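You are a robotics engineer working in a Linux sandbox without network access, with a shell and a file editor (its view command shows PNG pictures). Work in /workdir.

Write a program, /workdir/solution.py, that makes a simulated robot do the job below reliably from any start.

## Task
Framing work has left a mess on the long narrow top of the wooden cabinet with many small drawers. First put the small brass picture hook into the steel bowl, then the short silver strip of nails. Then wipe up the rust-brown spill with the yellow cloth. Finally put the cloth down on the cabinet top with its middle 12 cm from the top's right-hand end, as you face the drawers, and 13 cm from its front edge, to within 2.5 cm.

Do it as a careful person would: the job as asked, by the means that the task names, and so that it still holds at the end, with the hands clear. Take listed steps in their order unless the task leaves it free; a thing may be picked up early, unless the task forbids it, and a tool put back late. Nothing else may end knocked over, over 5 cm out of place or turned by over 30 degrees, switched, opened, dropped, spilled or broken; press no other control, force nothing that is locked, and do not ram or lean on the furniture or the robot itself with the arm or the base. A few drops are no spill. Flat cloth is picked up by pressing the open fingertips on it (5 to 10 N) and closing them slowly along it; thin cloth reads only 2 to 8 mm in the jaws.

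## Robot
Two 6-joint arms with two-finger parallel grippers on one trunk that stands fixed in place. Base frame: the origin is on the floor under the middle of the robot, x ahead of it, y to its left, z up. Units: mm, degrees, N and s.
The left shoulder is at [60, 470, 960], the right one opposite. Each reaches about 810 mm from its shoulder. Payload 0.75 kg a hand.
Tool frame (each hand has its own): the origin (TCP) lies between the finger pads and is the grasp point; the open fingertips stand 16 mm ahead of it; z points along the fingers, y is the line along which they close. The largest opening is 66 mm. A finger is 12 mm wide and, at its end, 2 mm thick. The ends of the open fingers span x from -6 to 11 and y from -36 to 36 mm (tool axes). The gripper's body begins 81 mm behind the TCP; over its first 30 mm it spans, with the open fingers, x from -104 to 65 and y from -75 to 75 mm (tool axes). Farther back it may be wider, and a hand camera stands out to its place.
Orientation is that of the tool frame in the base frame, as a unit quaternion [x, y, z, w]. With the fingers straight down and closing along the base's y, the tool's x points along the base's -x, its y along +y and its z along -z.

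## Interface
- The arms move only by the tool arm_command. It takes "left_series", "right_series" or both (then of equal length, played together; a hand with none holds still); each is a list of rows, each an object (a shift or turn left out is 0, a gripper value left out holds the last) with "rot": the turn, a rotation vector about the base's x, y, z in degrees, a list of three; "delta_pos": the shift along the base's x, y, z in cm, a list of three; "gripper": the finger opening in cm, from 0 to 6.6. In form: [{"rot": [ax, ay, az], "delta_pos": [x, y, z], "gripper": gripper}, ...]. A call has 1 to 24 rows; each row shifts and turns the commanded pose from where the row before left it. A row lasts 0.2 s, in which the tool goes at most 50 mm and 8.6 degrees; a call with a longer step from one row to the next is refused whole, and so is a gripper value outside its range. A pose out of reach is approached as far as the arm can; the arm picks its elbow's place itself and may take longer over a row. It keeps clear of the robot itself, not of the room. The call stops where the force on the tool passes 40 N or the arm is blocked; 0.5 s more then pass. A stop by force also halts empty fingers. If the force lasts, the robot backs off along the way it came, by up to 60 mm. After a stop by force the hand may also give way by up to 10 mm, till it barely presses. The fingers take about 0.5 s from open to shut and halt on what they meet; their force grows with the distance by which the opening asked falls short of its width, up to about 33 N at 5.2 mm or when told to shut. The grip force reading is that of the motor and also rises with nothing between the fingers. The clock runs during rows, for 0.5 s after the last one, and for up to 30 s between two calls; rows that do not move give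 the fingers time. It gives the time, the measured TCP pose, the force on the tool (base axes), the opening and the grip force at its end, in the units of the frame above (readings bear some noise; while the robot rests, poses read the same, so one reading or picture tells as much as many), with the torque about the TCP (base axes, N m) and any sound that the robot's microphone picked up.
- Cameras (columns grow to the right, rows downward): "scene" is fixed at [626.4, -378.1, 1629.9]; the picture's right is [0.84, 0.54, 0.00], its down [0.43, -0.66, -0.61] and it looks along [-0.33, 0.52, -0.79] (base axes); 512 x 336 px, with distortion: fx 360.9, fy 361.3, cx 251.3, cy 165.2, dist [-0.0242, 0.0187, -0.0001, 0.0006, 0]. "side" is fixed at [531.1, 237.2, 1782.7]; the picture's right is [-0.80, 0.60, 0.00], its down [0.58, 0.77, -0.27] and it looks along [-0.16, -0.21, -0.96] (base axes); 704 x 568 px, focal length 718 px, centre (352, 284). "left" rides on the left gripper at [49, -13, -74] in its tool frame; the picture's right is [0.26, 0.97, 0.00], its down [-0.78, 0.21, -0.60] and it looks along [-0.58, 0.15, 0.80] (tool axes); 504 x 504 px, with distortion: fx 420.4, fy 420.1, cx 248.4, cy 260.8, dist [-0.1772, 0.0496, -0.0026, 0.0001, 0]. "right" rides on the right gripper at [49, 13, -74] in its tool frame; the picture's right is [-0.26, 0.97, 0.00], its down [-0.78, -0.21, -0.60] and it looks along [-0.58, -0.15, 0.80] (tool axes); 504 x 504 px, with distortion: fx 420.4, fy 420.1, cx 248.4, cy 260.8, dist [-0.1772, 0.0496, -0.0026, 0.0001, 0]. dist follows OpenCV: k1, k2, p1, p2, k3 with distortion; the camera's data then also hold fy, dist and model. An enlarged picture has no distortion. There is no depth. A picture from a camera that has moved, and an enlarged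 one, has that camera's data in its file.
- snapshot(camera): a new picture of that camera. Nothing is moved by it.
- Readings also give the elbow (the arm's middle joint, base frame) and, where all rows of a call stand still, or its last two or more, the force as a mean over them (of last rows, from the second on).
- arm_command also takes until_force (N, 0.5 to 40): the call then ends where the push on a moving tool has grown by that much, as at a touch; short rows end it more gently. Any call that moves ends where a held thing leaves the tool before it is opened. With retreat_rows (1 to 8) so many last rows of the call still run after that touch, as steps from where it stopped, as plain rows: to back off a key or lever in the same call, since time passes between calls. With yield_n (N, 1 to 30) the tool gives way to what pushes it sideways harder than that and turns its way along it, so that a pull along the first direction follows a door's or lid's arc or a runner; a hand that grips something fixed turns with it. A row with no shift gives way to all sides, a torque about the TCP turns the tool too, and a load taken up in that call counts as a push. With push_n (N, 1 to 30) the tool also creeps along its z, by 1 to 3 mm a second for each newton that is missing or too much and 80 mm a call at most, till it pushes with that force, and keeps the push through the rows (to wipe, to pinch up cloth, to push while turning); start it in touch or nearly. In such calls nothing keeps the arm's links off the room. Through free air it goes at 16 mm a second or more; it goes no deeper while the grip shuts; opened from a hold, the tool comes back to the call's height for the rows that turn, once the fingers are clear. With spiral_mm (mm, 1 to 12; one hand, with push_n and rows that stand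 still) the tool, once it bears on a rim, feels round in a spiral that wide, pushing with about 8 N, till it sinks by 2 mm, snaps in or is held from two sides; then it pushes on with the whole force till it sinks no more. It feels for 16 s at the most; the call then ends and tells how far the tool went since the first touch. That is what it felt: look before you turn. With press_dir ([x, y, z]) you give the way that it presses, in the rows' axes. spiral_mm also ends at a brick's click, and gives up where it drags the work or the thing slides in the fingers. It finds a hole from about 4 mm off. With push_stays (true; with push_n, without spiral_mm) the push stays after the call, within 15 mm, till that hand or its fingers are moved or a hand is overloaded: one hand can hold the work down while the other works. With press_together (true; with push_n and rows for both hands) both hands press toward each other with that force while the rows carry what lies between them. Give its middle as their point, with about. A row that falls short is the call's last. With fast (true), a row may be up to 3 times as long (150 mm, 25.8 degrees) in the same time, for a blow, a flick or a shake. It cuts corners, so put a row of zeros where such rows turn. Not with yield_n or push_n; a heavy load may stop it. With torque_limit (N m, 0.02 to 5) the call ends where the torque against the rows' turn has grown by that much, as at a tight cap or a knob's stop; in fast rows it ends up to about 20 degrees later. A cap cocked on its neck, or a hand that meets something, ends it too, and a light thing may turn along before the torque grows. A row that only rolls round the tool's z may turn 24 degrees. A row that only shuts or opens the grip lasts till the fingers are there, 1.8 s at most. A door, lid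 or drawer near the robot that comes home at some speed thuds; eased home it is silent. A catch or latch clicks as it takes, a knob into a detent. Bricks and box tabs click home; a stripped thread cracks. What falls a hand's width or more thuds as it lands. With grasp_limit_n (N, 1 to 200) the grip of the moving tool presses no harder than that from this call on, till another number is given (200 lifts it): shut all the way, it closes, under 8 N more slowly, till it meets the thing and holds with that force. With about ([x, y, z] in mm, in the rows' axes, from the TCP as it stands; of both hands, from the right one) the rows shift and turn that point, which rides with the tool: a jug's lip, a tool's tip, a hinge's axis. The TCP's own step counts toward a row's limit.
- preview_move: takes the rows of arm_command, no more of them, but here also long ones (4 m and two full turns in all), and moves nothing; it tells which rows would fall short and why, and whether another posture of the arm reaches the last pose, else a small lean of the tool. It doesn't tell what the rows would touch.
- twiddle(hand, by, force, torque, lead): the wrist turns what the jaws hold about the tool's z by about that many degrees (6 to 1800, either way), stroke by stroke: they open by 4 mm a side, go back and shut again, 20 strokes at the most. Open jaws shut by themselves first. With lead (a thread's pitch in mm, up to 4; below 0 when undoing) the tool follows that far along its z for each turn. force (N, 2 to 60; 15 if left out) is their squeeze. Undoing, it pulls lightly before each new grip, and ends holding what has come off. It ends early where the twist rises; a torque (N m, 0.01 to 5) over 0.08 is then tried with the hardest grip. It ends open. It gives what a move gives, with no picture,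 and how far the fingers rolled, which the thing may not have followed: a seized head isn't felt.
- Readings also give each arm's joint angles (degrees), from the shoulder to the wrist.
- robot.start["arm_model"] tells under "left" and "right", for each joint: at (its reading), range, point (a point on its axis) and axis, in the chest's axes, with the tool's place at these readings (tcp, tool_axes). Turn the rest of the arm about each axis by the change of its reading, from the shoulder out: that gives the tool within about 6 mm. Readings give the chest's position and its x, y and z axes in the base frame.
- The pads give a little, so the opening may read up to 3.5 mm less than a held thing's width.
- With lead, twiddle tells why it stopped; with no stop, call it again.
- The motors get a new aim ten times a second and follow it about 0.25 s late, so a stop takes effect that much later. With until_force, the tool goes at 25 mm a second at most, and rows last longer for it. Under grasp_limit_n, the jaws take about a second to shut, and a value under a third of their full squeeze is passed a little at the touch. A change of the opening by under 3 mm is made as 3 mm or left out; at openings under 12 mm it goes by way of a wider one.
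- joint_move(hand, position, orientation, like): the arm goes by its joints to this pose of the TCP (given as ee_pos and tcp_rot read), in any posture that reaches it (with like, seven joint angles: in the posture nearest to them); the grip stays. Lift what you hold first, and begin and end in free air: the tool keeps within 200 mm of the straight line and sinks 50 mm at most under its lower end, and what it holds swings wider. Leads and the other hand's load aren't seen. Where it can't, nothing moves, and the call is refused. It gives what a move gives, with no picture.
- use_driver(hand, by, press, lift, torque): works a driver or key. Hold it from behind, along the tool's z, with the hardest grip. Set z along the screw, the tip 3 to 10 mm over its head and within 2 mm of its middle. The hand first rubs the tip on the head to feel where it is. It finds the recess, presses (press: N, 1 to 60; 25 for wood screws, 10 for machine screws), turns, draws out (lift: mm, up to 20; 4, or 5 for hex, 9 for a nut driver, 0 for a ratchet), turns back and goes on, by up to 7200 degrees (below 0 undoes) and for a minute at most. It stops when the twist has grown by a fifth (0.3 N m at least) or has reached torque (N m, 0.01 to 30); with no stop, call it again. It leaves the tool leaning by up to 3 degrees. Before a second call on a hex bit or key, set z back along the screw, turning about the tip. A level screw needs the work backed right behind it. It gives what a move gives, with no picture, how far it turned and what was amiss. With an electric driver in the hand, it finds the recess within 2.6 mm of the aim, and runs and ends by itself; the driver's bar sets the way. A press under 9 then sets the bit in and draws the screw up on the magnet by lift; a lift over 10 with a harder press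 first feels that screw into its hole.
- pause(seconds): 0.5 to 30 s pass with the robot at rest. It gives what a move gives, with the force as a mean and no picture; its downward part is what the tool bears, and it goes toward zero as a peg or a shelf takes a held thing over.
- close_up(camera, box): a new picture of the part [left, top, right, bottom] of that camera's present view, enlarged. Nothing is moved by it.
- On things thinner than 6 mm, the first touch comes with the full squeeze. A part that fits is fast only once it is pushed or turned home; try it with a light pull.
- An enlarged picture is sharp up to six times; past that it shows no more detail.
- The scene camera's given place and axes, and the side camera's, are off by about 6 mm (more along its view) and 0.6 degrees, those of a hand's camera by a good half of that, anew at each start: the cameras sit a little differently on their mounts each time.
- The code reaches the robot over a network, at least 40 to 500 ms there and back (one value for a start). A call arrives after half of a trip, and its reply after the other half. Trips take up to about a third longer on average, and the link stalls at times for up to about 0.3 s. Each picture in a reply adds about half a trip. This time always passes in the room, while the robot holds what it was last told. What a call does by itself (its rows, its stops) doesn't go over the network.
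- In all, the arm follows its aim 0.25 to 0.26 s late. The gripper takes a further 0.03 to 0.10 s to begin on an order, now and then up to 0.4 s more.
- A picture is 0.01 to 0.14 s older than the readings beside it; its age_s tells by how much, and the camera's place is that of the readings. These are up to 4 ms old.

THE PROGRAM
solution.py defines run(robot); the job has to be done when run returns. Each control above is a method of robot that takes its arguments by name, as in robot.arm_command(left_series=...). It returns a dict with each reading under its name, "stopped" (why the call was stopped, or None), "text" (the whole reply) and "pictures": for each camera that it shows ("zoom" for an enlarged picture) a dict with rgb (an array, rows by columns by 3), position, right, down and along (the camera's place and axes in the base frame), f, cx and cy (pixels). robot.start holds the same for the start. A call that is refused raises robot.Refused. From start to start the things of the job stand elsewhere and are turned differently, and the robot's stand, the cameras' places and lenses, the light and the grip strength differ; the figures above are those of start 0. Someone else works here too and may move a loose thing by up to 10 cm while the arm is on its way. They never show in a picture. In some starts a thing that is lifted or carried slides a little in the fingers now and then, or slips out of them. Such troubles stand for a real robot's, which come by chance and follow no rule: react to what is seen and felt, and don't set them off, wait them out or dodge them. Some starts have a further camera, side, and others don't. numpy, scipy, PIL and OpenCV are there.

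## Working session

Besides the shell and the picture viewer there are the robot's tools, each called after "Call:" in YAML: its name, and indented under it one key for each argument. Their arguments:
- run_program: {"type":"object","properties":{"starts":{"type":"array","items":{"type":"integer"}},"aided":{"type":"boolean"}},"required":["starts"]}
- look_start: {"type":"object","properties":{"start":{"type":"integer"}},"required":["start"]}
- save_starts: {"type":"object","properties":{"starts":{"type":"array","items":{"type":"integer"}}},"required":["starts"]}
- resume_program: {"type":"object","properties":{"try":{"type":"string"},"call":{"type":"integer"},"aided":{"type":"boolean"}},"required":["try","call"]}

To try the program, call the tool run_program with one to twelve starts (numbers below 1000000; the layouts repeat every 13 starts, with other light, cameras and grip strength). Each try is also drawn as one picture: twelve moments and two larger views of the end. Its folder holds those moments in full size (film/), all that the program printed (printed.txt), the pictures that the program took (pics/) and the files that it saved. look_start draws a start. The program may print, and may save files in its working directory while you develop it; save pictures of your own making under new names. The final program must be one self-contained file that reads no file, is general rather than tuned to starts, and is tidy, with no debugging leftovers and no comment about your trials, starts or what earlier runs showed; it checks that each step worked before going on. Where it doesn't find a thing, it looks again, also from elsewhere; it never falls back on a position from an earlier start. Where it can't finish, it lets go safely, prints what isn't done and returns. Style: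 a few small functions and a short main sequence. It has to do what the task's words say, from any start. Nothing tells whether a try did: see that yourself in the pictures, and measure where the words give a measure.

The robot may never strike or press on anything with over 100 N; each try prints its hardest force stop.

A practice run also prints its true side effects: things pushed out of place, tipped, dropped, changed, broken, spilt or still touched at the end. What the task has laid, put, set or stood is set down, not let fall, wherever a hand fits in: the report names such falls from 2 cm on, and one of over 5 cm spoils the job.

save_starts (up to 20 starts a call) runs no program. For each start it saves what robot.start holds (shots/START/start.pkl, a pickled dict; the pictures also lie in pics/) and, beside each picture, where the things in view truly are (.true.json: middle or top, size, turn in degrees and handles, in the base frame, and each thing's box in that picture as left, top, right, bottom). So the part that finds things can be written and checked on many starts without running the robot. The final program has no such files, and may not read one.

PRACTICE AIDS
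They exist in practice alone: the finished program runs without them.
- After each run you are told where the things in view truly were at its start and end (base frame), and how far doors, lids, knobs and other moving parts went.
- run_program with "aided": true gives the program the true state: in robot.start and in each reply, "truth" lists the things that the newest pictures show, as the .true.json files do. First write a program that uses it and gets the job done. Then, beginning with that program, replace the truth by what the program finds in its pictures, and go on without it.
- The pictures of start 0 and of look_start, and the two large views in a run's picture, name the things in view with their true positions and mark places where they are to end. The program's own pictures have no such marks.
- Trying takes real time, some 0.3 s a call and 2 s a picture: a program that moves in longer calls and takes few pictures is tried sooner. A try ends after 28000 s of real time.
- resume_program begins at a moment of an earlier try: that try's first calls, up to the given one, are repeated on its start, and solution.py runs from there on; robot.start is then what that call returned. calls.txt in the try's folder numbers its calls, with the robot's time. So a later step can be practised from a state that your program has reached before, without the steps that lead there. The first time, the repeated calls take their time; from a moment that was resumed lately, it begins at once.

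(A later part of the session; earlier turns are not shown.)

Call:
run_program:
  starts: [500,501,502,503,504,505,506,507,508,509,510,511]
  aided: false

```text
start 500: the program ran to its end; ended at 217 s after 132 calls; force stops 0; side effects: none; picture: runs/039_start500/film.png
truly, at the start (base frame, mm): picture hook middle [427.0, 187.0, 865.0], turned 27.0 degrees; weighing bowl middle [559.0, 206.0, 888.0], turned 121.0 degrees; nail strip middle [452.0, -72.0, 863.0], turned -22.0 degrees; chamois cloth middle [543.0, -173.0, 859.0], its own corners [[465.0, -90.0, 864.0], [460.0, -246.0, 859.0], [617.0, -254.0, 860.0], [622.0, -97.0, 859.0]], 100% lying open; glaze library top top [540.0, 450.0, 858.0], turned -90.0 degrees; deep teal drawer middle [497.0, 55.0, 780.0], slid to 0.0 (shut 0.0, open 172.0); deep cream drawer middle [497.0, -103.0, 780.0], slid to 0.0 (shut 0.0, open 172.0); deep black drawer middle [497.0, 213.0, 780.0], slid to 0.0 (shut 0.0, open 172.0); deep grey drawer middle [497.0, -261.0, 780.0], slid to 0.0 (shut 0.0, open 172.0)
truly, at the end (base frame, mm): picture hook middle [554.0, 225.0, 871.0], turned -19.0 degrees; weighing bowl middle [551.0, 202.0, 888.0], turned 123.0 degrees; nail strip middle [540.0, 202.0, 869.0], turned -22.0 degrees; chamois cloth middle [540.0, -238.0, 862.0], its own corners [[471.0, -155.0, 863.0], [456.0, -310.0, 859.0], [613.0, -316.0, 859.0], [612.0, -160.0, 868.0]], 97% lying open; glaze library top top [540.0, 450.0, 858.0], turned -90.0 degrees; deep teal drawer middle [497.0, 55.0, 780.0], slid to 0.0 (shut 0.0, open 172.0); deep black drawer middle [497.0, 213.0, 780.0], slid to 0.0 (shut 0.0, open 172.0); deep grey drawer middle [497.0, -261.0, 780.0], slid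 to 0.0 (shut 0.0, open 172.0); deep cream drawer middle [497.0, -103.0, 780.0], slid to 0.0 (shut 0.0, open 172.0)
truly, parts that move: deep teal drawer slides from 0 (shut) to 172 (open) mm: 0 at the start, 0 to 0 on the way, 0 at the end; deep cream drawer slides from 0 (shut) to 172 (open) mm: 0 at the start, 0 to 0 on the way, 0 at the end; deep black drawer slides from 0 (shut) to 172 (open) mm: 0 at the start, 0 to 0 on the way, 0 at the end; deep grey drawer slides from 0 (shut) to 172 (open) mm: 0 at the start, 0 to 0 on the way, 0 at the end; mid grey drawer slides from 0 (shut) to 172 (open) mm: 0 at the start, 0 to 0 on the way, 0 at the end; mid cream drawer slides from 0 (shut) to 172 (open) mm: 0 at the start, 0 to 0 on the way, 0 at the end; mid teal drawer slides from 0 (shut) to 172 (open) mm: 0 at the start, 0 to 0 on the way, 0 at the end; mid black drawer slides from 0 (shut) to 172 (open) mm: 0 at the start, 0 to 0 on the way, 0 at the end
All done.

start 501: the program ran to its end; ended at 205 s after 129 calls; force stops 0; side effects: none; picture: runs/039_start501/film.png
truly, at the start (base frame, mm): picture hook middle [394.0, 68.0, 865.0], turned -129.0 degrees; weighing bowl middle [442.0, 223.0, 888.0], turned -142.0 degrees; nail strip middle [444.0, -68.0, 863.0], turned -5.0 degrees; chamois cloth middle [493.0, -173.0, 859.0], its own corners [[415.0, -90.0, 864.0], [410.0, -246.0, 859.0], [567.0, -254.0, 860.0], [572.0, -96.0, 859.0]], 100% lying open; glaze library top top [490.0, 450.0, 858.0], turned -90.0 degrees; deep cream drawer middle [447.0, -103.0, 780.0], slid to 0.0 (shut 0.0, open 172.0); deep grey drawer middle [447.0, -261.0, 780.0], slid to 0.0 (shut 0.0, open 172.0); deep teal drawer middle [447.0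, 55.0, 780.0], slid to 0.0 (shut 0.0, open 172.0); deep black drawer middle [447.0, 213.0, 780.0], slid to 0.0 (shut 0.0, open 172.0); mid cream drawer middle [447.0, -103.0, 687.0], slid to 0.0 (shut 0.0, open 172.0); deep red drawer middle [447.0, 371.0, 780.0], slid to 0.0 (shut 0.0, open 172.0); mid grey drawer middle [447.0, -261.0, 687.0], slid to 0.0 (shut 0.0, open 172.0)
truly, at the end (base frame, mm): picture hook middle [450.0, 242.0, 871.0], turned -32.0 degrees; weighing bowl middle [442.0, 226.0, 888.0], turned -142.0 degrees; nail strip middle [444.0, 215.0, 869.0], turned -32.0 degrees; chamois cloth middle [487.0, -240.0, 862.0], its own corners [[420.0, -155.0, 861.0], [397.0, -301.0, 863.0], [548.0, -327.0, 859.0], [569.0, -172.0, 863.0]], 97% lying open; glaze library top top [490.0, 450.0, 858.0], turned -90.0 degrees; deep teal drawer middle [447.0, 55.0, 780.0], slid to 0.0 (shut 0.0, open 172.0); deep black drawer middle [447.0, 213.0, 780.0], slid to 0.0 (shut 0.0, open 172.0); deep grey drawer middle [447.0, -261.0, 780.0], slid to 0.0 (shut 0.0, open 172.0); deep cream drawer middle [447.0, -103.0, 780.0], slid to 0.0 (shut 0.0, open 172.0); deep red drawer middle [447.0, 371.0, 780.0], slid to 0.0 (shut 0.0, open 172.0); mid teal drawer middle [447.0, 55.0, 687.0], slid to 0.0 (shut 0.0, open 172.0)
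truly, parts that move: deep cream drawer slides from 0 (shut) to 172 (open) mm: 0 at the start, 0 to 0 on the way, 0 at the end; deep grey drawer slides from 0 (shut) to 172 (open) mm: 0 at the start, 0 to 0 on the way, 0 at the end; deep teal drawer slides from 0 (shut) to 172 (open) mm: 0 at the start, 0 to 0 on the way, 0 at the end; deep black drawer slides from 0 (shut) to 172 (open) mm: 0 at the start, 0 to 0 on the way, 0 at the end; mid cream drawer slides from 0 (shut) to 172 (open) mm: 0 at the start, 0 to 0 on the way, 0 at the end; deep red drawer slides from 0 (shut) to 172 (open) mm: 0 at the start, 0 to 0 on the way, 0 at the end; mid grey drawer slides from 0 (shut) to 172 (open) mm: 0 at the start, 0 to 0 on the way, 0 at the end; soft grey drawer slides from 0 (shut) to 172 (open) mm: 0 at the start, 0 to 0 on the way, 0 at the end
All done.

start 502: the program ran to its end; ended at 220 s after 117 calls; force stops 0; side effects: none; picture: runs/039_start502/film.png
truly, at the start (base frame, mm): picture hook middle [510.0, 176.0, 865.0], turned 100.0 degrees; weighing bowl middle [520.0, 287.0, 888.0], turned -111.0 degrees; nail strip middle [456.0, 32.0, 863.0], turned 125.0 degrees; chamois cloth middle [543.0, -123.0, 859.0], its own corners [[465.0, -40.0, 864.0], [460.0, -196.0, 859.0], [617.0, -204.0, 860.0], [622.0, -47.0, 859.0]], 100% lying open; glaze library top top [540.0, 500.0, 858.0], turned -90.0 degrees; deep teal drawer middle [497.0, 105.0, 780.0], slid to 0.0 (shut 0.0, open 172.0); deep black drawer middle [497.0, 263.0, 780.0], slid to 0.0 (shut 0.0, open 172.0); deep cream drawer middle [497.0, -53.0, 780.0], slid to 0.0 (shut 0.0, open 172.0); deep grey drawer middle [497.0, -211.0, 780.0], slid to 0.0 (shut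 0.0, open 172.0)
truly, at the end (base frame, mm): picture hook middle [525.0, 303.0, 871.0], turned 160.0 degrees; weighing bowl middle [522.0, 291.0, 888.0], turned -111.0 degrees; nail strip middle [514.0, 284.0, 869.0], turned 159.0 degrees; chamois cloth middle [542.0, -197.0, 863.0], its own corners [[481.0, -106.0, 863.0], [452.0, -259.0, 859.0], [606.0, -282.0, 859.0], [621.0, -128.0, 878.0]], 97% lying open; glaze library top top [540.0, 500.0, 858.0], turned -90.0 degrees; deep teal drawer middle [497.0, 105.0, 780.0], slid to 0.0 (shut 0.0, open 172.0); deep grey drawer middle [497.0, -211.0, 780.0], slid to 0.0 (shut 0.0, open 172.0); deep black drawer middle [497.0, 263.0, 780.0], slid to 0.0 (shut 0.0, open 172.0); deep cream drawer middle [497.0, -53.0, 780.0], slid to 0.0 (shut 0.0, open 172.0)
truly, parts that move: deep teal drawer slides from 0 (shut) to 172 (open) mm: 0 at the start, 0 to 0 on the way, 0 at the end; deep black drawer slides from 0 (shut) to 172 (open) mm: 0 at the start, 0 to 0 on the way, 0 at the end; deep cream drawer slides from 0 (shut) to 172 (open) mm: 0 at the start, 0 to 0 on the way, 0 at the end; deep grey drawer slides from 0 (shut) to 172 (open) mm: 0 at the start, 0 to 0 on the way, 0 at the end; mid grey drawer slides from 0 (shut) to 172 (open) mm: 0 at the start, 0 to 0 on the way, 0 at the end; mid cream drawer slides from 0 (shut) to 172 (open) mm: 0 at the start, 0 to 0 on the way, 0 at the end; mid teal drawer slides from 0 (shut) to 172 (open) mm: 0 at the start, 0 to 0 on the way, 0 at the end; mid black drawer slides from 0 (shut) to 172 (open) mm: 0 at the start, 0 to 0 on the way, 0 at the end
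All done.

start 503: the program ran to its end; ended at 188 s after 119 calls; force stops 0; side effects: none; picture: runs/039_start503/film.png
truly, at the start (base frame, mm): picture hook middle [431.0, 102.0, 865.0], turned 17.0 degrees; weighing bowl middle [587.0, 189.0, 888.0], turned 48.0 degrees; nail strip middle [444.0, 34.0, 863.0], turned -59.0 degrees; chamois cloth middle [543.0, -173.0, 859.0], its own corners [[465.0, -90.0, 864.0], [460.0, -246.0, 859.0], [617.0, -254.0, 860.0], [622.0, -97.0, 859.0]], 100% lying open; glaze library top top [540.0, 450.0, 858.0], turned -90.0 degrees; deep black drawer middle [497.0, 213.0, 780.0], slid to 0.0 (shut 0.0, open 172.0); deep teal drawer middle [497.0, 55.0, 780.0], slid to 0.0 (shut 0.0, open 172.0); deep cream drawer middle [497.0, -103.0, 780.0], slid to 0.0 (shut 0.0, open 172.0); deep grey drawer middle [497.0, -261.0, 780.0], slid to 0.0 (shut 0.0, open 172.0); deep red drawer middle [497.0, 371.0, 780.0], slid to 0.0 (shut 0.0, open 172.0)
truly, at the end (base frame, mm): picture hook middle [592.0, 202.0, 871.0], turned -19.0 degrees; weighing bowl middle [584.0, 188.0, 888.0], turned 45.0 degrees; nail strip middle [584.0, 177.0, 869.0], turned -27.0 degrees; chamois cloth middle [549.0, -244.0, 864.0], its own corners [[483.0, -160.0, 862.0], [463.0, -312.0, 859.0], [616.0, -324.0, 859.0], [622.0, -169.0, 877.0]], 94% lying open; glaze library top top [540.0, 450.0, 858.0], turned -90.0 degrees; deep teal drawer middle [497.0, 55.0, 780.0], slid to 0.0 (shut 0.0, open 172.0); deep black drawer middle [497.0, 213.0, 780.0], slid to 0.0 (shut 0.0, open 172.0); deep grey drawer middle [497.0, -261.0, 780.0], slid to 0.0 (shut 0.0, open 172.0); deep cream drawer middle [497.0, -103.0,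 780.0], slid to 0.0 (shut 0.0, open 172.0)
truly, parts that move: deep black drawer slides from 0 (shut) to 172 (open) mm: 0 at the start, 0 to 0 on the way, 0 at the end; deep teal drawer slides from 0 (shut) to 172 (open) mm: 0 at the start, 0 to 0 on the way, 0 at the end; deep cream drawer slides from 0 (shut) to 172 (open) mm: 0 at the start, 0 to 0 on the way, 0 at the end; deep grey drawer slides from 0 (shut) to 172 (open) mm: 0 at the start, 0 to 0 on the way, 0 at the end; deep red drawer slides from 0 (shut) to 172 (open) mm: 0 at the start, 0 to 0 on the way, 0 at the end; mid grey drawer slides from 0 (shut) to 172 (open) mm: 0 at the start, 0 to 0 on the way, 0 at the end; mid cream drawer slides from 0 (shut) to 172 (open) mm: 0 at the start, 0 to 0 on the way, 0 at the end; mid teal drawer slides from 0 (shut) to 172 (open) mm: 0 at the start, 0 to 0 on the way, 0 at the end
All done.

start 504: the program ran to its end; ended at 175 s after 114 calls; force stops 0; side effects: none; picture: runs/039_start504/film.png
truly, at the start (base frame, mm): picture hook middle [412.0, 87.0, 865.0], turned 5.0 degrees; weighing bowl middle [487.0, 209.0, 888.0], turned -18.0 degrees; nail strip middle [385.0, 16.0, 863.0], turned 99.0 degrees; chamois cloth middle [493.0, -173.0, 859.0], its own corners [[415.0, -90.0, 864.0], [410.0, -246.0, 859.0], [567.0, -254.0, 860.0], [572.0, -97.0, 859.0]], 100% lying open; glaze library top top [490.0, 450.0, 858.0], turned -90.0 degrees; deep cream drawer middle [447.0, -103.0, 780.0], slid to 0.0 (shut 0.0, open 172.0); deep teal drawer middle [447.0, 55.0, 780.0], slid to 0.0 (shut 0.0, open 172.0); deep black drawer middle [447.0, 213.0, 780.0], slid to 0.0 (shut 0.0, open 172.0); deep grey drawer middle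 [447.0, -261.0, 780.0], slid to 0.0 (shut 0.0, open 172.0)
truly, at the end (base frame, mm): picture hook middle [489.0, 229.0, 871.0], turned -33.0 degrees; weighing bowl middle [489.0, 215.0, 888.0], turned -18.0 degrees; nail strip middle [480.0, 208.0, 869.0], turned 147.0 degrees; chamois cloth middle [488.0, -237.0, 863.0], its own corners [[416.0, -155.0, 862.0], [405.0, -305.0, 873.0], [552.0, -322.0, 859.0], [567.0, -166.0, 862.0]], 97% lying open; glaze library top top [490.0, 450.0, 858.0], turned -90.0 degrees; deep teal drawer middle [447.0, 55.0, 780.0], slid to 0.0 (shut 0.0, open 172.0); deep black drawer middle [447.0, 213.0, 780.0], slid to 0.0 (shut 0.0, open 172.0); deep grey drawer middle [447.0, -261.0, 780.0], slid to 0.0 (shut 0.0, open 172.0); deep cream drawer middle [447.0, -103.0, 780.0], slid to 0.0 (shut 0.0, open 172.0); deep red drawer middle [447.0, 371.0, 780.0], slid to 0.0 (shut 0.0, open 172.0)
truly, parts that move: deep cream drawer slides from 0 (shut) to 172 (open) mm: 0 at the start, 0 to 0 on the way, 0 at the end; deep teal drawer slides from 0 (shut) to 172 (open) mm: 0 at the start, 0 to 0 on the way, 0 at the end; deep black drawer slides from 0 (shut) to 172 (open) mm: 0 at the start, 0 to 0 on the way, 0 at the end; deep grey drawer slides from 0 (shut) to 172 (open) mm: 0 at the start, 0 to 0 on the way, 0 at the end; mid grey drawer slides from 0 (shut) to 172 (open) mm: 0 at the start, 0 to 0 on the way, 0 at the end; mid cream drawer slides from 0 (shut) to 172 (open) mm: 0 at the start, 0 to 0 on the way, 0 at the end; soft grey drawer slides from 0 (shut) to 172 (open) mm: 0 at the start, 0 to 0 on the way, 0 at the end; deep red drawer slides from 0 (shut) to 172 (open) mm: 0 at the start, 0 to 0 on the way, 0 at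 the end
All done.

start 505: the program ran to its end; ended at 206 s after 121 calls; force stops 0; side effects: none; picture: runs/039_start505/film.png
truly, at the start (base frame, mm): picture hook middle [451.0, 78.0, 865.0], turned 65.0 degrees; weighing bowl middle [433.0, 255.0, 888.0], turned -166.0 degrees; nail strip middle [386.0, 107.0, 863.0], turned -125.0 degrees; chamois cloth middle [493.0, -173.0, 859.0], its own corners [[415.0, -90.0, 864.0], [410.0, -246.0, 859.0], [567.0, -254.0, 860.0], [572.0, -96.0, 859.0]], 100% lying open; glaze library top top [490.0, 450.0, 858.0], turned -90.0 degrees; deep cream drawer middle [447.0, -103.0, 780.0], slid to 0.0 (shut 0.0, open 172.0); deep grey drawer middle [447.0, -261.0, 780.0], slid to 0.0 (shut 0.0, open 172.0); deep teal drawer middle [447.0, 55.0, 780.0], slid to 0.0 (shut 0.0, open 172.0); deep black drawer middle [447.0, 213.0, 780.0], slid to 0.0 (shut 0.0, open 172.0); mid cream drawer middle [447.0, -103.0, 687.0], slid to 0.0 (shut 0.0, open 172.0); mid grey drawer middle [447.0, -261.0, 687.0], slid to 0.0 (shut 0.0, open 172.0)
truly, at the end (base frame, mm): picture hook middle [435.0, 271.0, 871.0], turned 152.0 degrees; weighing bowl middle [425.0, 258.0, 888.0], turned -169.0 degrees; nail strip middle [420.0, 251.0, 869.0], turned -29.0 degrees; chamois cloth middle [488.0, -239.0, 864.0], its own corners [[436.0, -149.0, 863.0], [395.0, -298.0, 859.0], [547.0, -324.0, 859.0], [567.0, -171.0, 875.0]], 93% lying open; glaze library top top [490.0, 450.0, 858.0], turned -90.0 degrees; deep teal drawer middle [447.0, 55.0, 780.0], slid to 0.0 (shut 0.0, open 172.0); deep black drawer middle [447.0, 213.0, 780.0], slid to 0.0 (shut 0.0, open 172.0); deep grey drawer middle [447.0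, -261.0, 780.0], slid to 0.0 (shut 0.0, open 172.0); deep cream drawer middle [447.0, -103.0, 780.0], slid to 0.0 (shut 0.0, open 172.0); deep red drawer middle [447.0, 371.0, 780.0], slid to 0.0 (shut 0.0, open 172.0); mid teal drawer middle [447.0, 55.0, 687.0], slid to 0.0 (shut 0.0, open 172.0)
truly, parts that move: deep cream drawer slides from 0 (shut) to 172 (open) mm: 0 at the start, 0 to 0 on the way, 0 at the end; deep grey drawer slides from 0 (shut) to 172 (open) mm: 0 at the start, 0 to 0 on the way, 0 at the end; deep teal drawer slides from 0 (shut) to 172 (open) mm: 0 at the start, 0 to 0 on the way, 0 at the end; deep black drawer slides from 0 (shut) to 172 (open) mm: 0 at the start, 0 to 0 on the way, 0 at the end; mid cream drawer slides from 0 (shut) to 172 (open) mm: 0 at the start, 0 to 0 on the way, 0 at the end; mid grey drawer slides from 0 (shut) to 172 (open) mm: 0 at the start, 0 to 0 on the way, 0 at the end; soft grey drawer slides from 0 (shut) to 172 (open) mm: 0 at the start, 0 to 0 on the way, 0 at the end; deep red drawer slides from 0 (shut) to 172 (open) mm: 0 at the start, 0 to 0 on the way, 0 at the end
All done.

start 506: the program ran to its end; ended at 196 s after 120 calls; force stops 0; side effects: none; picture: runs/039_start506/film.png
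truly, at the start (base frame, mm): picture hook middle [425.0, -36.0, 865.0], turned 146.0 degrees; weighing bowl middle [416.0, 211.0, 888.0], turned -179.0 degrees; nail strip middle [400.0, 25.0, 863.0], turned 17.0 degrees; chamois cloth middle [493.0, -173.0, 859.0], its own corners [[415.0, -90.0, 864.0], [410.0, -246.0, 859.0], [567.0, -254.0, 860.0], [572.0, -97.0, 859.0]], 100% lying open; glaze library top top [490.0, 450.0, 858.0], turned -90.0 degrees; deep teal drawer middle [447.0, 55.0, 780.0], slid to 0.0 (shut 0.0, open 172.0); deep cream drawer middle [447.0, -103.0, 780.0], slid to 0.0 (shut 0.0, open 172.0); deep black drawer middle [447.0, 213.0, 780.0], slid to 0.0 (shut 0.0, open 172.0); deep grey drawer middle [447.0, -261.0, 780.0], slid to 0.0 (shut 0.0, open 172.0)
truly, at the end (base frame, mm): picture hook middle [420.0, 228.0, 871.0], turned 142.0 degrees; weighing bowl middle [420.0, 217.0, 888.0], turned -179.0 degrees; nail strip middle [412.0, 210.0, 869.0], turned -36.0 degrees; chamois cloth middle [492.0, -242.0, 861.0], its own corners [[407.0, -176.0, 861.0], [414.0, -319.0, 861.0], [569.0, -317.0, 859.0], [562.0, -160.0, 859.0]], 99% lying open; glaze library top top [490.0, 450.0, 858.0], turned -90.0 degrees; deep teal drawer middle [447.0, 55.0, 780.0], slid to 0.0 (shut 0.0, open 172.0); deep black drawer middle [447.0, 213.0, 780.0], slid to 0.0 (shut 0.0, open 172.0); deep grey drawer middle [447.0, -261.0, 780.0], slid to 0.0 (shut 0.0, open 172.0); deep cream drawer middle [447.0, -103.0, 780.0], slid to 0.0 (shut 0.0, open 172.0); deep red drawer middle [447.0, 371.0, 780.0], slid to 0.0 (shut 0.0, open 172.0)
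truly, parts that move: deep teal drawer slides from 0 (shut) to 172 (open) mm: 0 at the start, 0 to 0 on the way, 0 at the end; deep cream drawer slides from 0 (shut) to 172 (open) mm: 0 at the start, 0 to 0 on the way, 0 at the end; deep black drawer slides from 0 (shut) to 172 (open) mm: 0 at the start, 0 to 0 on the way, 0 at the end; deep grey drawer slides from 0 (shut) to 172 (open) mm: 0 at the start, 0 to 0 on the way, 0 at the end; mid grey drawer slides from 0 (shut) to 172 (open) mm: 0 at the start, 0 to 0 on the way, 0 at the end; mid cream drawer slides from 0 (shut) to 172 (open) mm: 0 at the start, 0 to 0 on the way, 0 at the end; soft grey drawer slides from 0 (shut) to 172 (open) mm: 0 at the start, 0 to 0 on the way, 0 at the end; deep red drawer slides from 0 (shut) to 172 (open) mm: 0 at the start, 0 to 0 on the way, 0 at the end
All done.

start 507: the program ran to its end; ended at 183 s after 116 calls; force stops 0; side effects: none; picture: runs/039_start507/film.png
truly, at the start (base frame, mm): picture hook middle [386.0, 118.0, 865.0], turned -131.0 degrees; weighing bowl middle [523.0, 264.0, 888.0], turned -70.0 degrees; nail strip middle [441.0, 110.0, 863.0], turned 78.0 degrees; chamois cloth middle [493.0, -123.0, 859.0], its own corners [[415.0, -40.0, 864.0], [410.0, -196.0, 859.0], [567.0, -204.0, 860.0], [572.0, -46.0, 859.0]], 100% lying open; glaze library top top [490.0, 500.0, 858.0], turned -90.0 degrees; deep teal drawer middle [447.0, 105.0, 780.0], slid to 0.0 (shut 0.0, open 172.0); deep black drawer middle [447.0, 263.0, 780.0], slid to 0.0 (shut 0.0, open 172.0); deep cream drawer middle [447.0, -53.0, 780.0], slid to 0.0 (shut 0.0, open 172.0); deep grey drawer middle [447.0, -211.0, 780.0], slid to 0.0 (shut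 0.0, open 172.0); deep red drawer middle [447.0, 421.0, 780.0], slid to 0.0 (shut 0.0, open 172.0); mid teal drawer middle [447.0, 105.0, 687.0], slid to 0.0 (shut 0.0, open 172.0)
truly, at the end (base frame, mm): picture hook middle [526.0, 274.0, 871.0], turned -28.0 degrees; weighing bowl middle [520.0, 257.0, 888.0], turned -70.0 degrees; nail strip middle [512.0, 252.0, 869.0], turned 156.0 degrees; chamois cloth middle [497.0, -185.0, 861.0], its own corners [[419.0, -109.0, 862.0], [415.0, -255.0, 867.0], [568.0, -266.0, 859.0], [575.0, -109.0, 859.0]], 99% lying open; glaze library top top [490.0, 500.0, 858.0], turned -90.0 degrees; deep teal drawer middle [447.0, 105.0, 780.0], slid to 0.0 (shut 0.0, open 172.0); deep black drawer middle [447.0, 263.0, 780.0], slid to 0.0 (shut 0.0, open 172.0); deep grey drawer middle [447.0, -211.0, 780.0], slid to 0.0 (shut 0.0, open 172.0); deep cream drawer middle [447.0, -53.0, 780.0], slid to 0.0 (shut 0.0, open 172.0); mid teal drawer middle [447.0, 105.0, 687.0], slid to 0.0 (shut 0.0, open 172.0)
truly, parts that move: deep teal drawer slides from 0 (shut) to 172 (open) mm: 0 at the start, 0 to 0 on the way, 0 at the end; deep black drawer slides from 0 (shut) to 172 (open) mm: 0 at the start, 0 to 0 on the way, 0 at the end; deep cream drawer slides from 0 (shut) to 172 (open) mm: 0 at the start, 0 to 0 on the way, 0 at the end; deep grey drawer slides from 0 (shut) to 172 (open) mm: 0 at the start, 0 to 0 on the way, 0 at the end; deep red drawer slides from 0 (shut) to 172 (open) mm: 0 at the start, 0 to 0 on the way, 0 at the end; mid teal drawer slides from 0 (shut) to 172 (open) mm: 0 at the start, 0 to 0 on the way, 0 at the end; mid grey drawer slides from 0 (shut) to 172 (open) mm: 0 at the start, 0 to 0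 on the way, 0 at the end; mid cream drawer slides from 0 (shut) to 172 (open) mm: 0 at the start, 0 to 0 on the way, 0 at the end
All done.

start 508: the program ran to its end; ended at 243 s after 142 calls; force stops 0; side effects: none; picture: runs/039_start508/film.png
truly, at the start (base frame, mm): picture hook middle [473.0, 122.0, 865.0], turned 140.0 degrees; weighing bowl middle [577.0, 275.0, 888.0], turned 91.0 degrees; nail strip middle [423.0, 54.0, 863.0], turned -111.0 degrees; chamois cloth middle [543.0, -123.0, 859.0], its own corners [[465.0, -40.0, 864.0], [460.0, -196.0, 859.0], [617.0, -204.0, 860.0], [622.0, -46.0, 859.0]], 100% lying open; glaze library top top [540.0, 500.0, 858.0], turned -90.0 degrees; brayer roller middle [540.0, 850.0, 878.0], turned to 0.3 degrees (shut 0.0, open 360.0); deep white drawer middle [497.0, 737.0, 780.0], slid to 0.0 (shut 0.0, open 172.0); narrow ink brayer middle [540.0, 924.0, 870.0], turned -90.0 degrees; deep cream drawer middle [497.0, -53.0, 780.0], slid to 0.0 (shut 0.0, open 172.0); deep brown drawer middle [497.0, 895.0, 780.0], slid to 0.0 (shut 0.0, open 172.0); dipping tongs middle [538.0, 524.0, 862.0], turned -90.0 degrees; dipping tongs leg middle [541.0, 521.0, 862.0], turned to 0.0 degrees (shut 0.0, open 40.0); deep yellow drawer middle [497.0, 579.0, 780.0], slid to 0.0 (shut 0.0, open 172.0); deep grey drawer middle [497.0, -211.0, 780.0], slid to 0.0 (shut 0.0, open 172.0); deep teal drawer middle [497.0, 105.0, 780.0], slid to 0.0 (shut 0.0, open 172.0)
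truly, at the end (base frame, mm): picture hook middle [562.0, 282.0, 871.0], turned 162.0 degrees; weighing bowl middle [557.0, 272.0, 888.0], turned 91.0 degrees; nail strip middle [542.0, 268.0, 869.0], turned -14.0 degrees; chamois cloth middle [541.0, -183.0, 862.0], its own corners [[456.0, -117.0, 861.0], [467.0, -257.0, 879.0], [615.0, -258.0, 859.0], [612.0, -101.0, 859.0]], 95% lying open; glaze library top top [540.0, 500.0, 858.0], turned -90.0 degrees; deep teal drawer middle [497.0, 105.0, 780.0], slid to 0.0 (shut 0.0, open 172.0); deep grey drawer middle [497.0, -211.0, 780.0], slid to 0.0 (shut 0.0, open 172.0); deep cream drawer middle [497.0, -53.0, 780.0], slid to 0.0 (shut 0.0, open 172.0); deep black drawer middle [497.0, 263.0, 780.0], slid to 0.0 (shut 0.0, open 172.0)
truly, parts that move: brayer roller turns from 0 (shut) to 360 (open) degrees: 0.3 at the start, 0.3 to 0.3 on the way, 0.3 at the end; deep white drawer slides from 0 (shut) to 172 (open) mm: 0 at the start, 0 to 0 on the way, 0 at the end; deep cream drawer slides from 0 (shut) to 172 (open) mm: 0 at the start, 0 to 0 on the way, 0 at the end; deep brown drawer slides from 0 (shut) to 172 (open) mm: 0 at the start, 0 to 0 on the way, 0 at the end; dipping tongs leg turns from 0 (shut) to 40 (open) degrees: 0 at the start, 0 to 0 on the way, 0 at the end; deep yellow drawer slides from 0 (shut) to 172 (open) mm: 0 at the start, 0 to 0 on the way, 0 at the end; deep grey drawer slides from 0 (shut) to 172 (open) mm: 0 at the start, 0 to 0 on the way, 0 at the end; deep teal drawer slides from 0 (shut) to 172 (open) mm: 0 at the start, 0 to 0 on the way, 0 at the end
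All done.

start 509: the program ran to its end; ended at 236 s after 139 calls; force stops 0; side effects: none; picture: runs/039_start509/film.png
truly, at the start (base frame, mm): picture hook middle [417.0, 108.0, 865.0], turned 178.0 degrees; weighing bowl middle [431.0, 312.0, 888.0], turned 93.0 degrees; nail strip middle [460.0, 9.0, 863.0], turned -180.0 degrees; chamois cloth middle [493.0, -123.0, 859.0], its own corners [[415.0, -40.0, 864.0], [410.0, -196.0, 859.0], [567.0, -204.0, 860.0], [572.0, -47.0, 859.0]], 100% lying open; glaze library top top [490.0, 500.0, 858.0], turned -90.0 degrees; deep teal drawer middle [447.0, 105.0, 780.0], slid to 0.0 (shut 0.0, open 172.0); deep black drawer middle [447.0, 263.0, 780.0], slid to 0.0 (shut 0.0, open 172.0); deep cream drawer middle [447.0, -53.0, 780.0], slid to 0.0 (shut 0.0, open 172.0); deep grey drawer middle [447.0, -211.0, 780.0], slid to 0.0 (shut 0.0, open 172.0); deep red drawer middle [447.0, 421.0, 780.0], slid to 0.0 (shut 0.0, open 172.0); mid teal drawer middle [447.0, 105.0, 687.0], slid to 0.0 (shut 0.0, open 172.0)
truly, at the end (base frame, mm): picture hook middle [431.0, 318.0, 871.0], turned 156.0 degrees; weighing bowl middle [430.0, 311.0, 888.0], turned 94.0 degrees; nail strip middle [421.0, 304.0, 869.0], turned 157.0 degrees; chamois cloth middle [490.0, -196.0, 862.0], its own corners [[435.0, -104.0, 863.0], [396.0, -254.0, 859.0], [550.0, -285.0, 859.0], [574.0, -131.0, 868.0]], 98% lying open; glaze library top top [490.0, 500.0, 858.0], turned -90.0 degrees; deep teal drawer middle [447.0, 105.0, 780.0], slid to 0.0 (shut 0.0, open 172.0); deep grey drawer middle [447.0, -211.0, 780.0], slid to 0.0 (shut 0.0, open 172.0); deep black drawer middle [447.0, 263.0, 780.0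], slid to 0.0 (shut 0.0, open 172.0); deep cream drawer middle [447.0, -53.0, 780.0], slid to 0.0 (shut 0.0, open 172.0); mid teal drawer middle [447.0, 105.0, 687.0], slid to 0.0 (shut 0.0, open 172.0)
truly, parts that move: deep teal drawer slides from 0 (shut) to 172 (open) mm: 0 at the start, 0 to 0 on the way, 0 at the end; deep black drawer slides from 0 (shut) to 172 (open) mm: 0 at the start, 0 to 0 on the way, 0 at the end; deep cream drawer slides from 0 (shut) to 172 (open) mm: 0 at the start, 0 to 0 on the way, 0 at the end; deep grey drawer slides from 0 (shut) to 172 (open) mm: 0 at the start, 0 to 0 on the way, 0 at the end; deep red drawer slides from 0 (shut) to 172 (open) mm: 0 at the start, 0 to 0 on the way, 0 at the end; mid teal drawer slides from 0 (shut) to 172 (open) mm: 0 at the start, 0 to 0 on the way, 0 at the end; mid grey drawer slides from 0 (shut) to 172 (open) mm: 0 at the start, 0 to 0 on the way, 0 at the end; mid cream drawer slides from 0 (shut) to 172 (open) mm: 0 at the start, 0 to 0 on the way, 0 at the end
All done.

start 510: the program ran to its end; ended at 245 s after 160 calls; force stops 0; side effects: none; picture: runs/039_start510/film.png
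truly, at the start (base frame, mm): picture hook middle [465.0, 173.0, 865.0], turned 0.0 degrees; weighing bowl middle [476.0, 282.0, 888.0], turned -44.0 degrees; nail strip middle [481.0, 12.0, 863.0], turned -57.0 degrees; chamois cloth middle [543.0, -123.0, 859.0], its own corners [[465.0, -40.0, 864.0], [460.0, -196.0, 859.0], [617.0, -204.0, 860.0], [622.0, -47.0, 859.0]], 100% lying open; glaze library top top [540.0, 500.0, 858.0], turned -90.0 degrees; deep cream drawer middle [497.0, -53.0, 780.0], slid to 0.0 (shut 0.0, open 172.0); deep teal drawer middle [497.0, 105.0, 780.0], slid to 0.0 (shut 0.0, open 172.0); deep grey drawer middle [497.0, -211.0, 780.0], slid to 0.0 (shut 0.0, open 172.0); deep black drawer middle [497.0, 263.0, 780.0], slid to 0.0 (shut 0.0, open 172.0)
truly, at the end (base frame, mm): picture hook middle [474.0, 294.0, 871.0], turned 153.0 degrees; weighing bowl middle [470.0, 282.0, 888.0], turned -45.0 degrees; nail strip middle [463.0, 274.0, 869.0], turned -26.0 degrees; chamois cloth middle [541.0, -195.0, 862.0], its own corners [[470.0, -111.0, 863.0], [458.0, -266.0, 859.0], [614.0, -274.0, 860.0], [613.0, -118.0, 870.0]], 98% lying open; glaze library top top [540.0, 500.0, 858.0], turned -90.0 degrees; deep teal drawer middle [497.0, 105.0, 780.0], slid to 0.0 (shut 0.0, open 172.0); deep grey drawer middle [497.0, -211.0, 780.0], slid to 0.0 (shut 0.0, open 172.0); deep black drawer middle [497.0, 263.0, 780.0], slid to 0.0 (shut 0.0, open 172.0); deep cream drawer middle [497.0, -53.0, 780.0], slid to 0.0 (shut 0.0, open 172.0)
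truly, parts that move: deep cream drawer slides from 0 (shut) to 172 (open) mm: 0 at the start, 0 to 0 on the way, 0 at the end; deep teal drawer slides from 0 (shut) to 172 (open) mm: 0 at the start, 0 to 0 on the way, 0 at the end; deep grey drawer slides from 0 (shut) to 172 (open) mm: 0 at the start, 0 to 0 on the way, 0 at the end; deep black drawer slides from 0 (shut) to 172 (open) mm: 0 at the start, 0 to 0 on the way, 0 at the end; mid grey drawer slides from 0 (shut) to 172 (open) mm: 0 at the start, 0 to 0 on the way, 0 at the end; mid cream drawer slides from 0 (shut) to 172 (open) mm: 0 at the start, 0 to 0 on the way, 0 at the end; mid teal drawer slides from 0 (shut) to 172 (open) mm: 0 at the start, 0 to 0 on the way, 0 at the end; mid black drawer slides from 0 (shut) to 172 (open) mm: 0 at the start, 0 to 0 on the way, 0 at the end
All done.

start 511: the program ran to its end; ended at 192 s after 116 calls; force stops 0; side effects: none; picture: runs/039_start511/film.png
truly, at the start (base frame, mm): picture hook middle [435.0, 77.0, 865.0], turned 149.0 degrees; weighing bowl middle [469.0, 208.0, 888.0], turned -136.0 degrees; nail strip middle [403.0, 9.0, 863.0], turned -156.0 degrees; chamois cloth middle [493.0, -173.0, 859.0], its own corners [[415.0, -90.0, 864.0], [410.0, -246.0, 859.0], [567.0, -254.0, 860.0], [572.0, -97.0, 859.0]], 100% lying open; glaze library top top [490.0, 450.0, 858.0], turned -90.0 degrees; deep cream drawer middle [447.0, -103.0, 780.0], slid to 0.0 (shut 0.0, open 172.0); deep teal drawer middle [447.0, 55.0, 780.0], slid to 0.0 (shut 0.0, open 172.0); deep black drawer middle [447.0, 213.0, 780.0], slid to 0.0 (shut 0.0, open 172.0); deep grey drawer middle [447.0, -261.0, 780.0], slid to 0.0 (shut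 0.0, open 172.0); mid cream drawer middle [447.0, -103.0, 687.0], slid to 0.0 (shut 0.0, open 172.0)
truly, at the end (base frame, mm): picture hook middle [472.0, 221.0, 871.0], turned 147.0 degrees; weighing bowl middle [470.0, 207.0, 888.0], turned -136.0 degrees; nail strip middle [463.0, 200.0, 869.0], turned 147.0 degrees; chamois cloth middle [492.0, -232.0, 863.0], its own corners [[424.0, -149.0, 861.0], [410.0, -304.0, 859.0], [566.0, -309.0, 860.0], [560.0, -153.0, 871.0]], 96% lying open; glaze library top top [490.0, 450.0, 858.0], turned -90.0 degrees; deep teal drawer middle [447.0, 55.0, 780.0], slid to 0.0 (shut 0.0, open 172.0); deep black drawer middle [447.0, 213.0, 780.0], slid to 0.0 (shut 0.0, open 172.0); deep grey drawer middle [447.0, -261.0, 780.0], slid to 0.0 (shut 0.0, open 172.0); deep cream drawer middle [447.0, -103.0, 780.0], slid to 0.0 (shut 0.0, open 172.0); deep red drawer middle [447.0, 371.0, 780.0], slid to 0.0 (shut 0.0, open 172.0)
truly, parts that move: deep cream drawer slides from 0 (shut) to 172 (open) mm: 0 at the start, 0 to 0 on the way, 0 at the end; deep teal drawer slides from 0 (shut) to 172 (open) mm: 0 at the start, 0 to 0 on the way, 0 at the end; deep black drawer slides from 0 (shut) to 172 (open) mm: 0 at the start, 0 to 0 on the way, 0 at the end; deep grey drawer slides from 0 (shut) to 172 (open) mm: 0 at the start, 0 to 0 on the way, 0 at the end; mid cream drawer slides from 0 (shut) to 172 (open) mm: 0 at the start, 0 to 0 on the way, 0 at the end; mid grey drawer slides from 0 (shut) to 172 (open) mm: 0 at the start, 0 to 0 on the way, 0 at the end; soft grey drawer slides from 0 (shut) to 172 (open) mm: 0 at the start, 0 to 0 on the way, 0 at the end; deep red drawer slides from 0 (shut) to 172 (open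) mm: 0 at the start, 0 to 0 on the way, 0 at the end
All done.
```

```bash
cd /workdir && cat dev/final_views.py; echo ------; cat dev/strip.py; echo -----; cat dev/ends.py; python3 dev/final_views.py 039 && cp v/a.png v/final039.png; python3 dev/ends.py 039
```

```text
import sys,glob
from PIL import Image,ImageDraw
run=sys.argv[1]
ds=sorted(glob.glob(f'/workdir/runs/{run}_*'))
W=336
o=Image.new('RGB',(6*W,W*((len(ds)+2)//3)))
for k,d in enumerate(ds):
    L=sorted(glob.glob(d+'/pics/*_left.png'))
    for j,f in enumerate((L[-2],L[-1])):
        im=Image.open(f).convert('RGB').resize((W,W)); ImageDraw.Draw(im).text((4,4),d[-3:]+' '+f.split('/')[-1],fill=(255,255,255))
        o.paste(im,((k%3*2+j)*W,k//3*W))
o.save('/workdir/v/a.png')
------
import sys,glob
from PIL import Image,ImageDraw
W=160; N=12
rows=[]
for d in sys.argv[1:]:
    L=sorted(glob.glob(f'/workdir/runs/{d}/pics/*_left.png'))[6:-2]
    for i in range(0,len(L),N): rows.append((d,L[i:i+N]))
o=Image.new('RGB',(N*W,W*len(rows)))
for r,(d,L) in enumerate(rows):
    for j,f in enumerate(L):
        im=Image.open(f).convert('RGB').resize((W,W),Image.LANCZOS); ImageDraw.Draw(im).text((2,2),d[-3:]+' '+f.split('/')[-1][:3],fill=(255,255,255))
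        o.paste(im,(j*W,r*W))
o.save('/workdir/v/a.png')
-----
import sys,glob,cv2,numpy as np
ims=[]
for d in sorted(glob.glob(f'/workdir/runs/{sys.argv[1]}_start*'),key=lambda d:int(d.split('start')[1])):
    im=cv2.imread(d+'/film.png')[600:1000,15:625].copy()
    im=cv2.resize(im,(488,320),interpolation=cv2.INTER_AREA)
    cv2.putText(im,d.split('start')[1],(5,22),0,0.8,(255,255,255),2); ims.append(im)
while len(ims)%3: ims.append(0*ims[0])
cv2.imwrite('/workdir/v/a.png',np.vstack([np.hstack(ims[i:i+3]) for i in range(0,len(ims),3)]))
```

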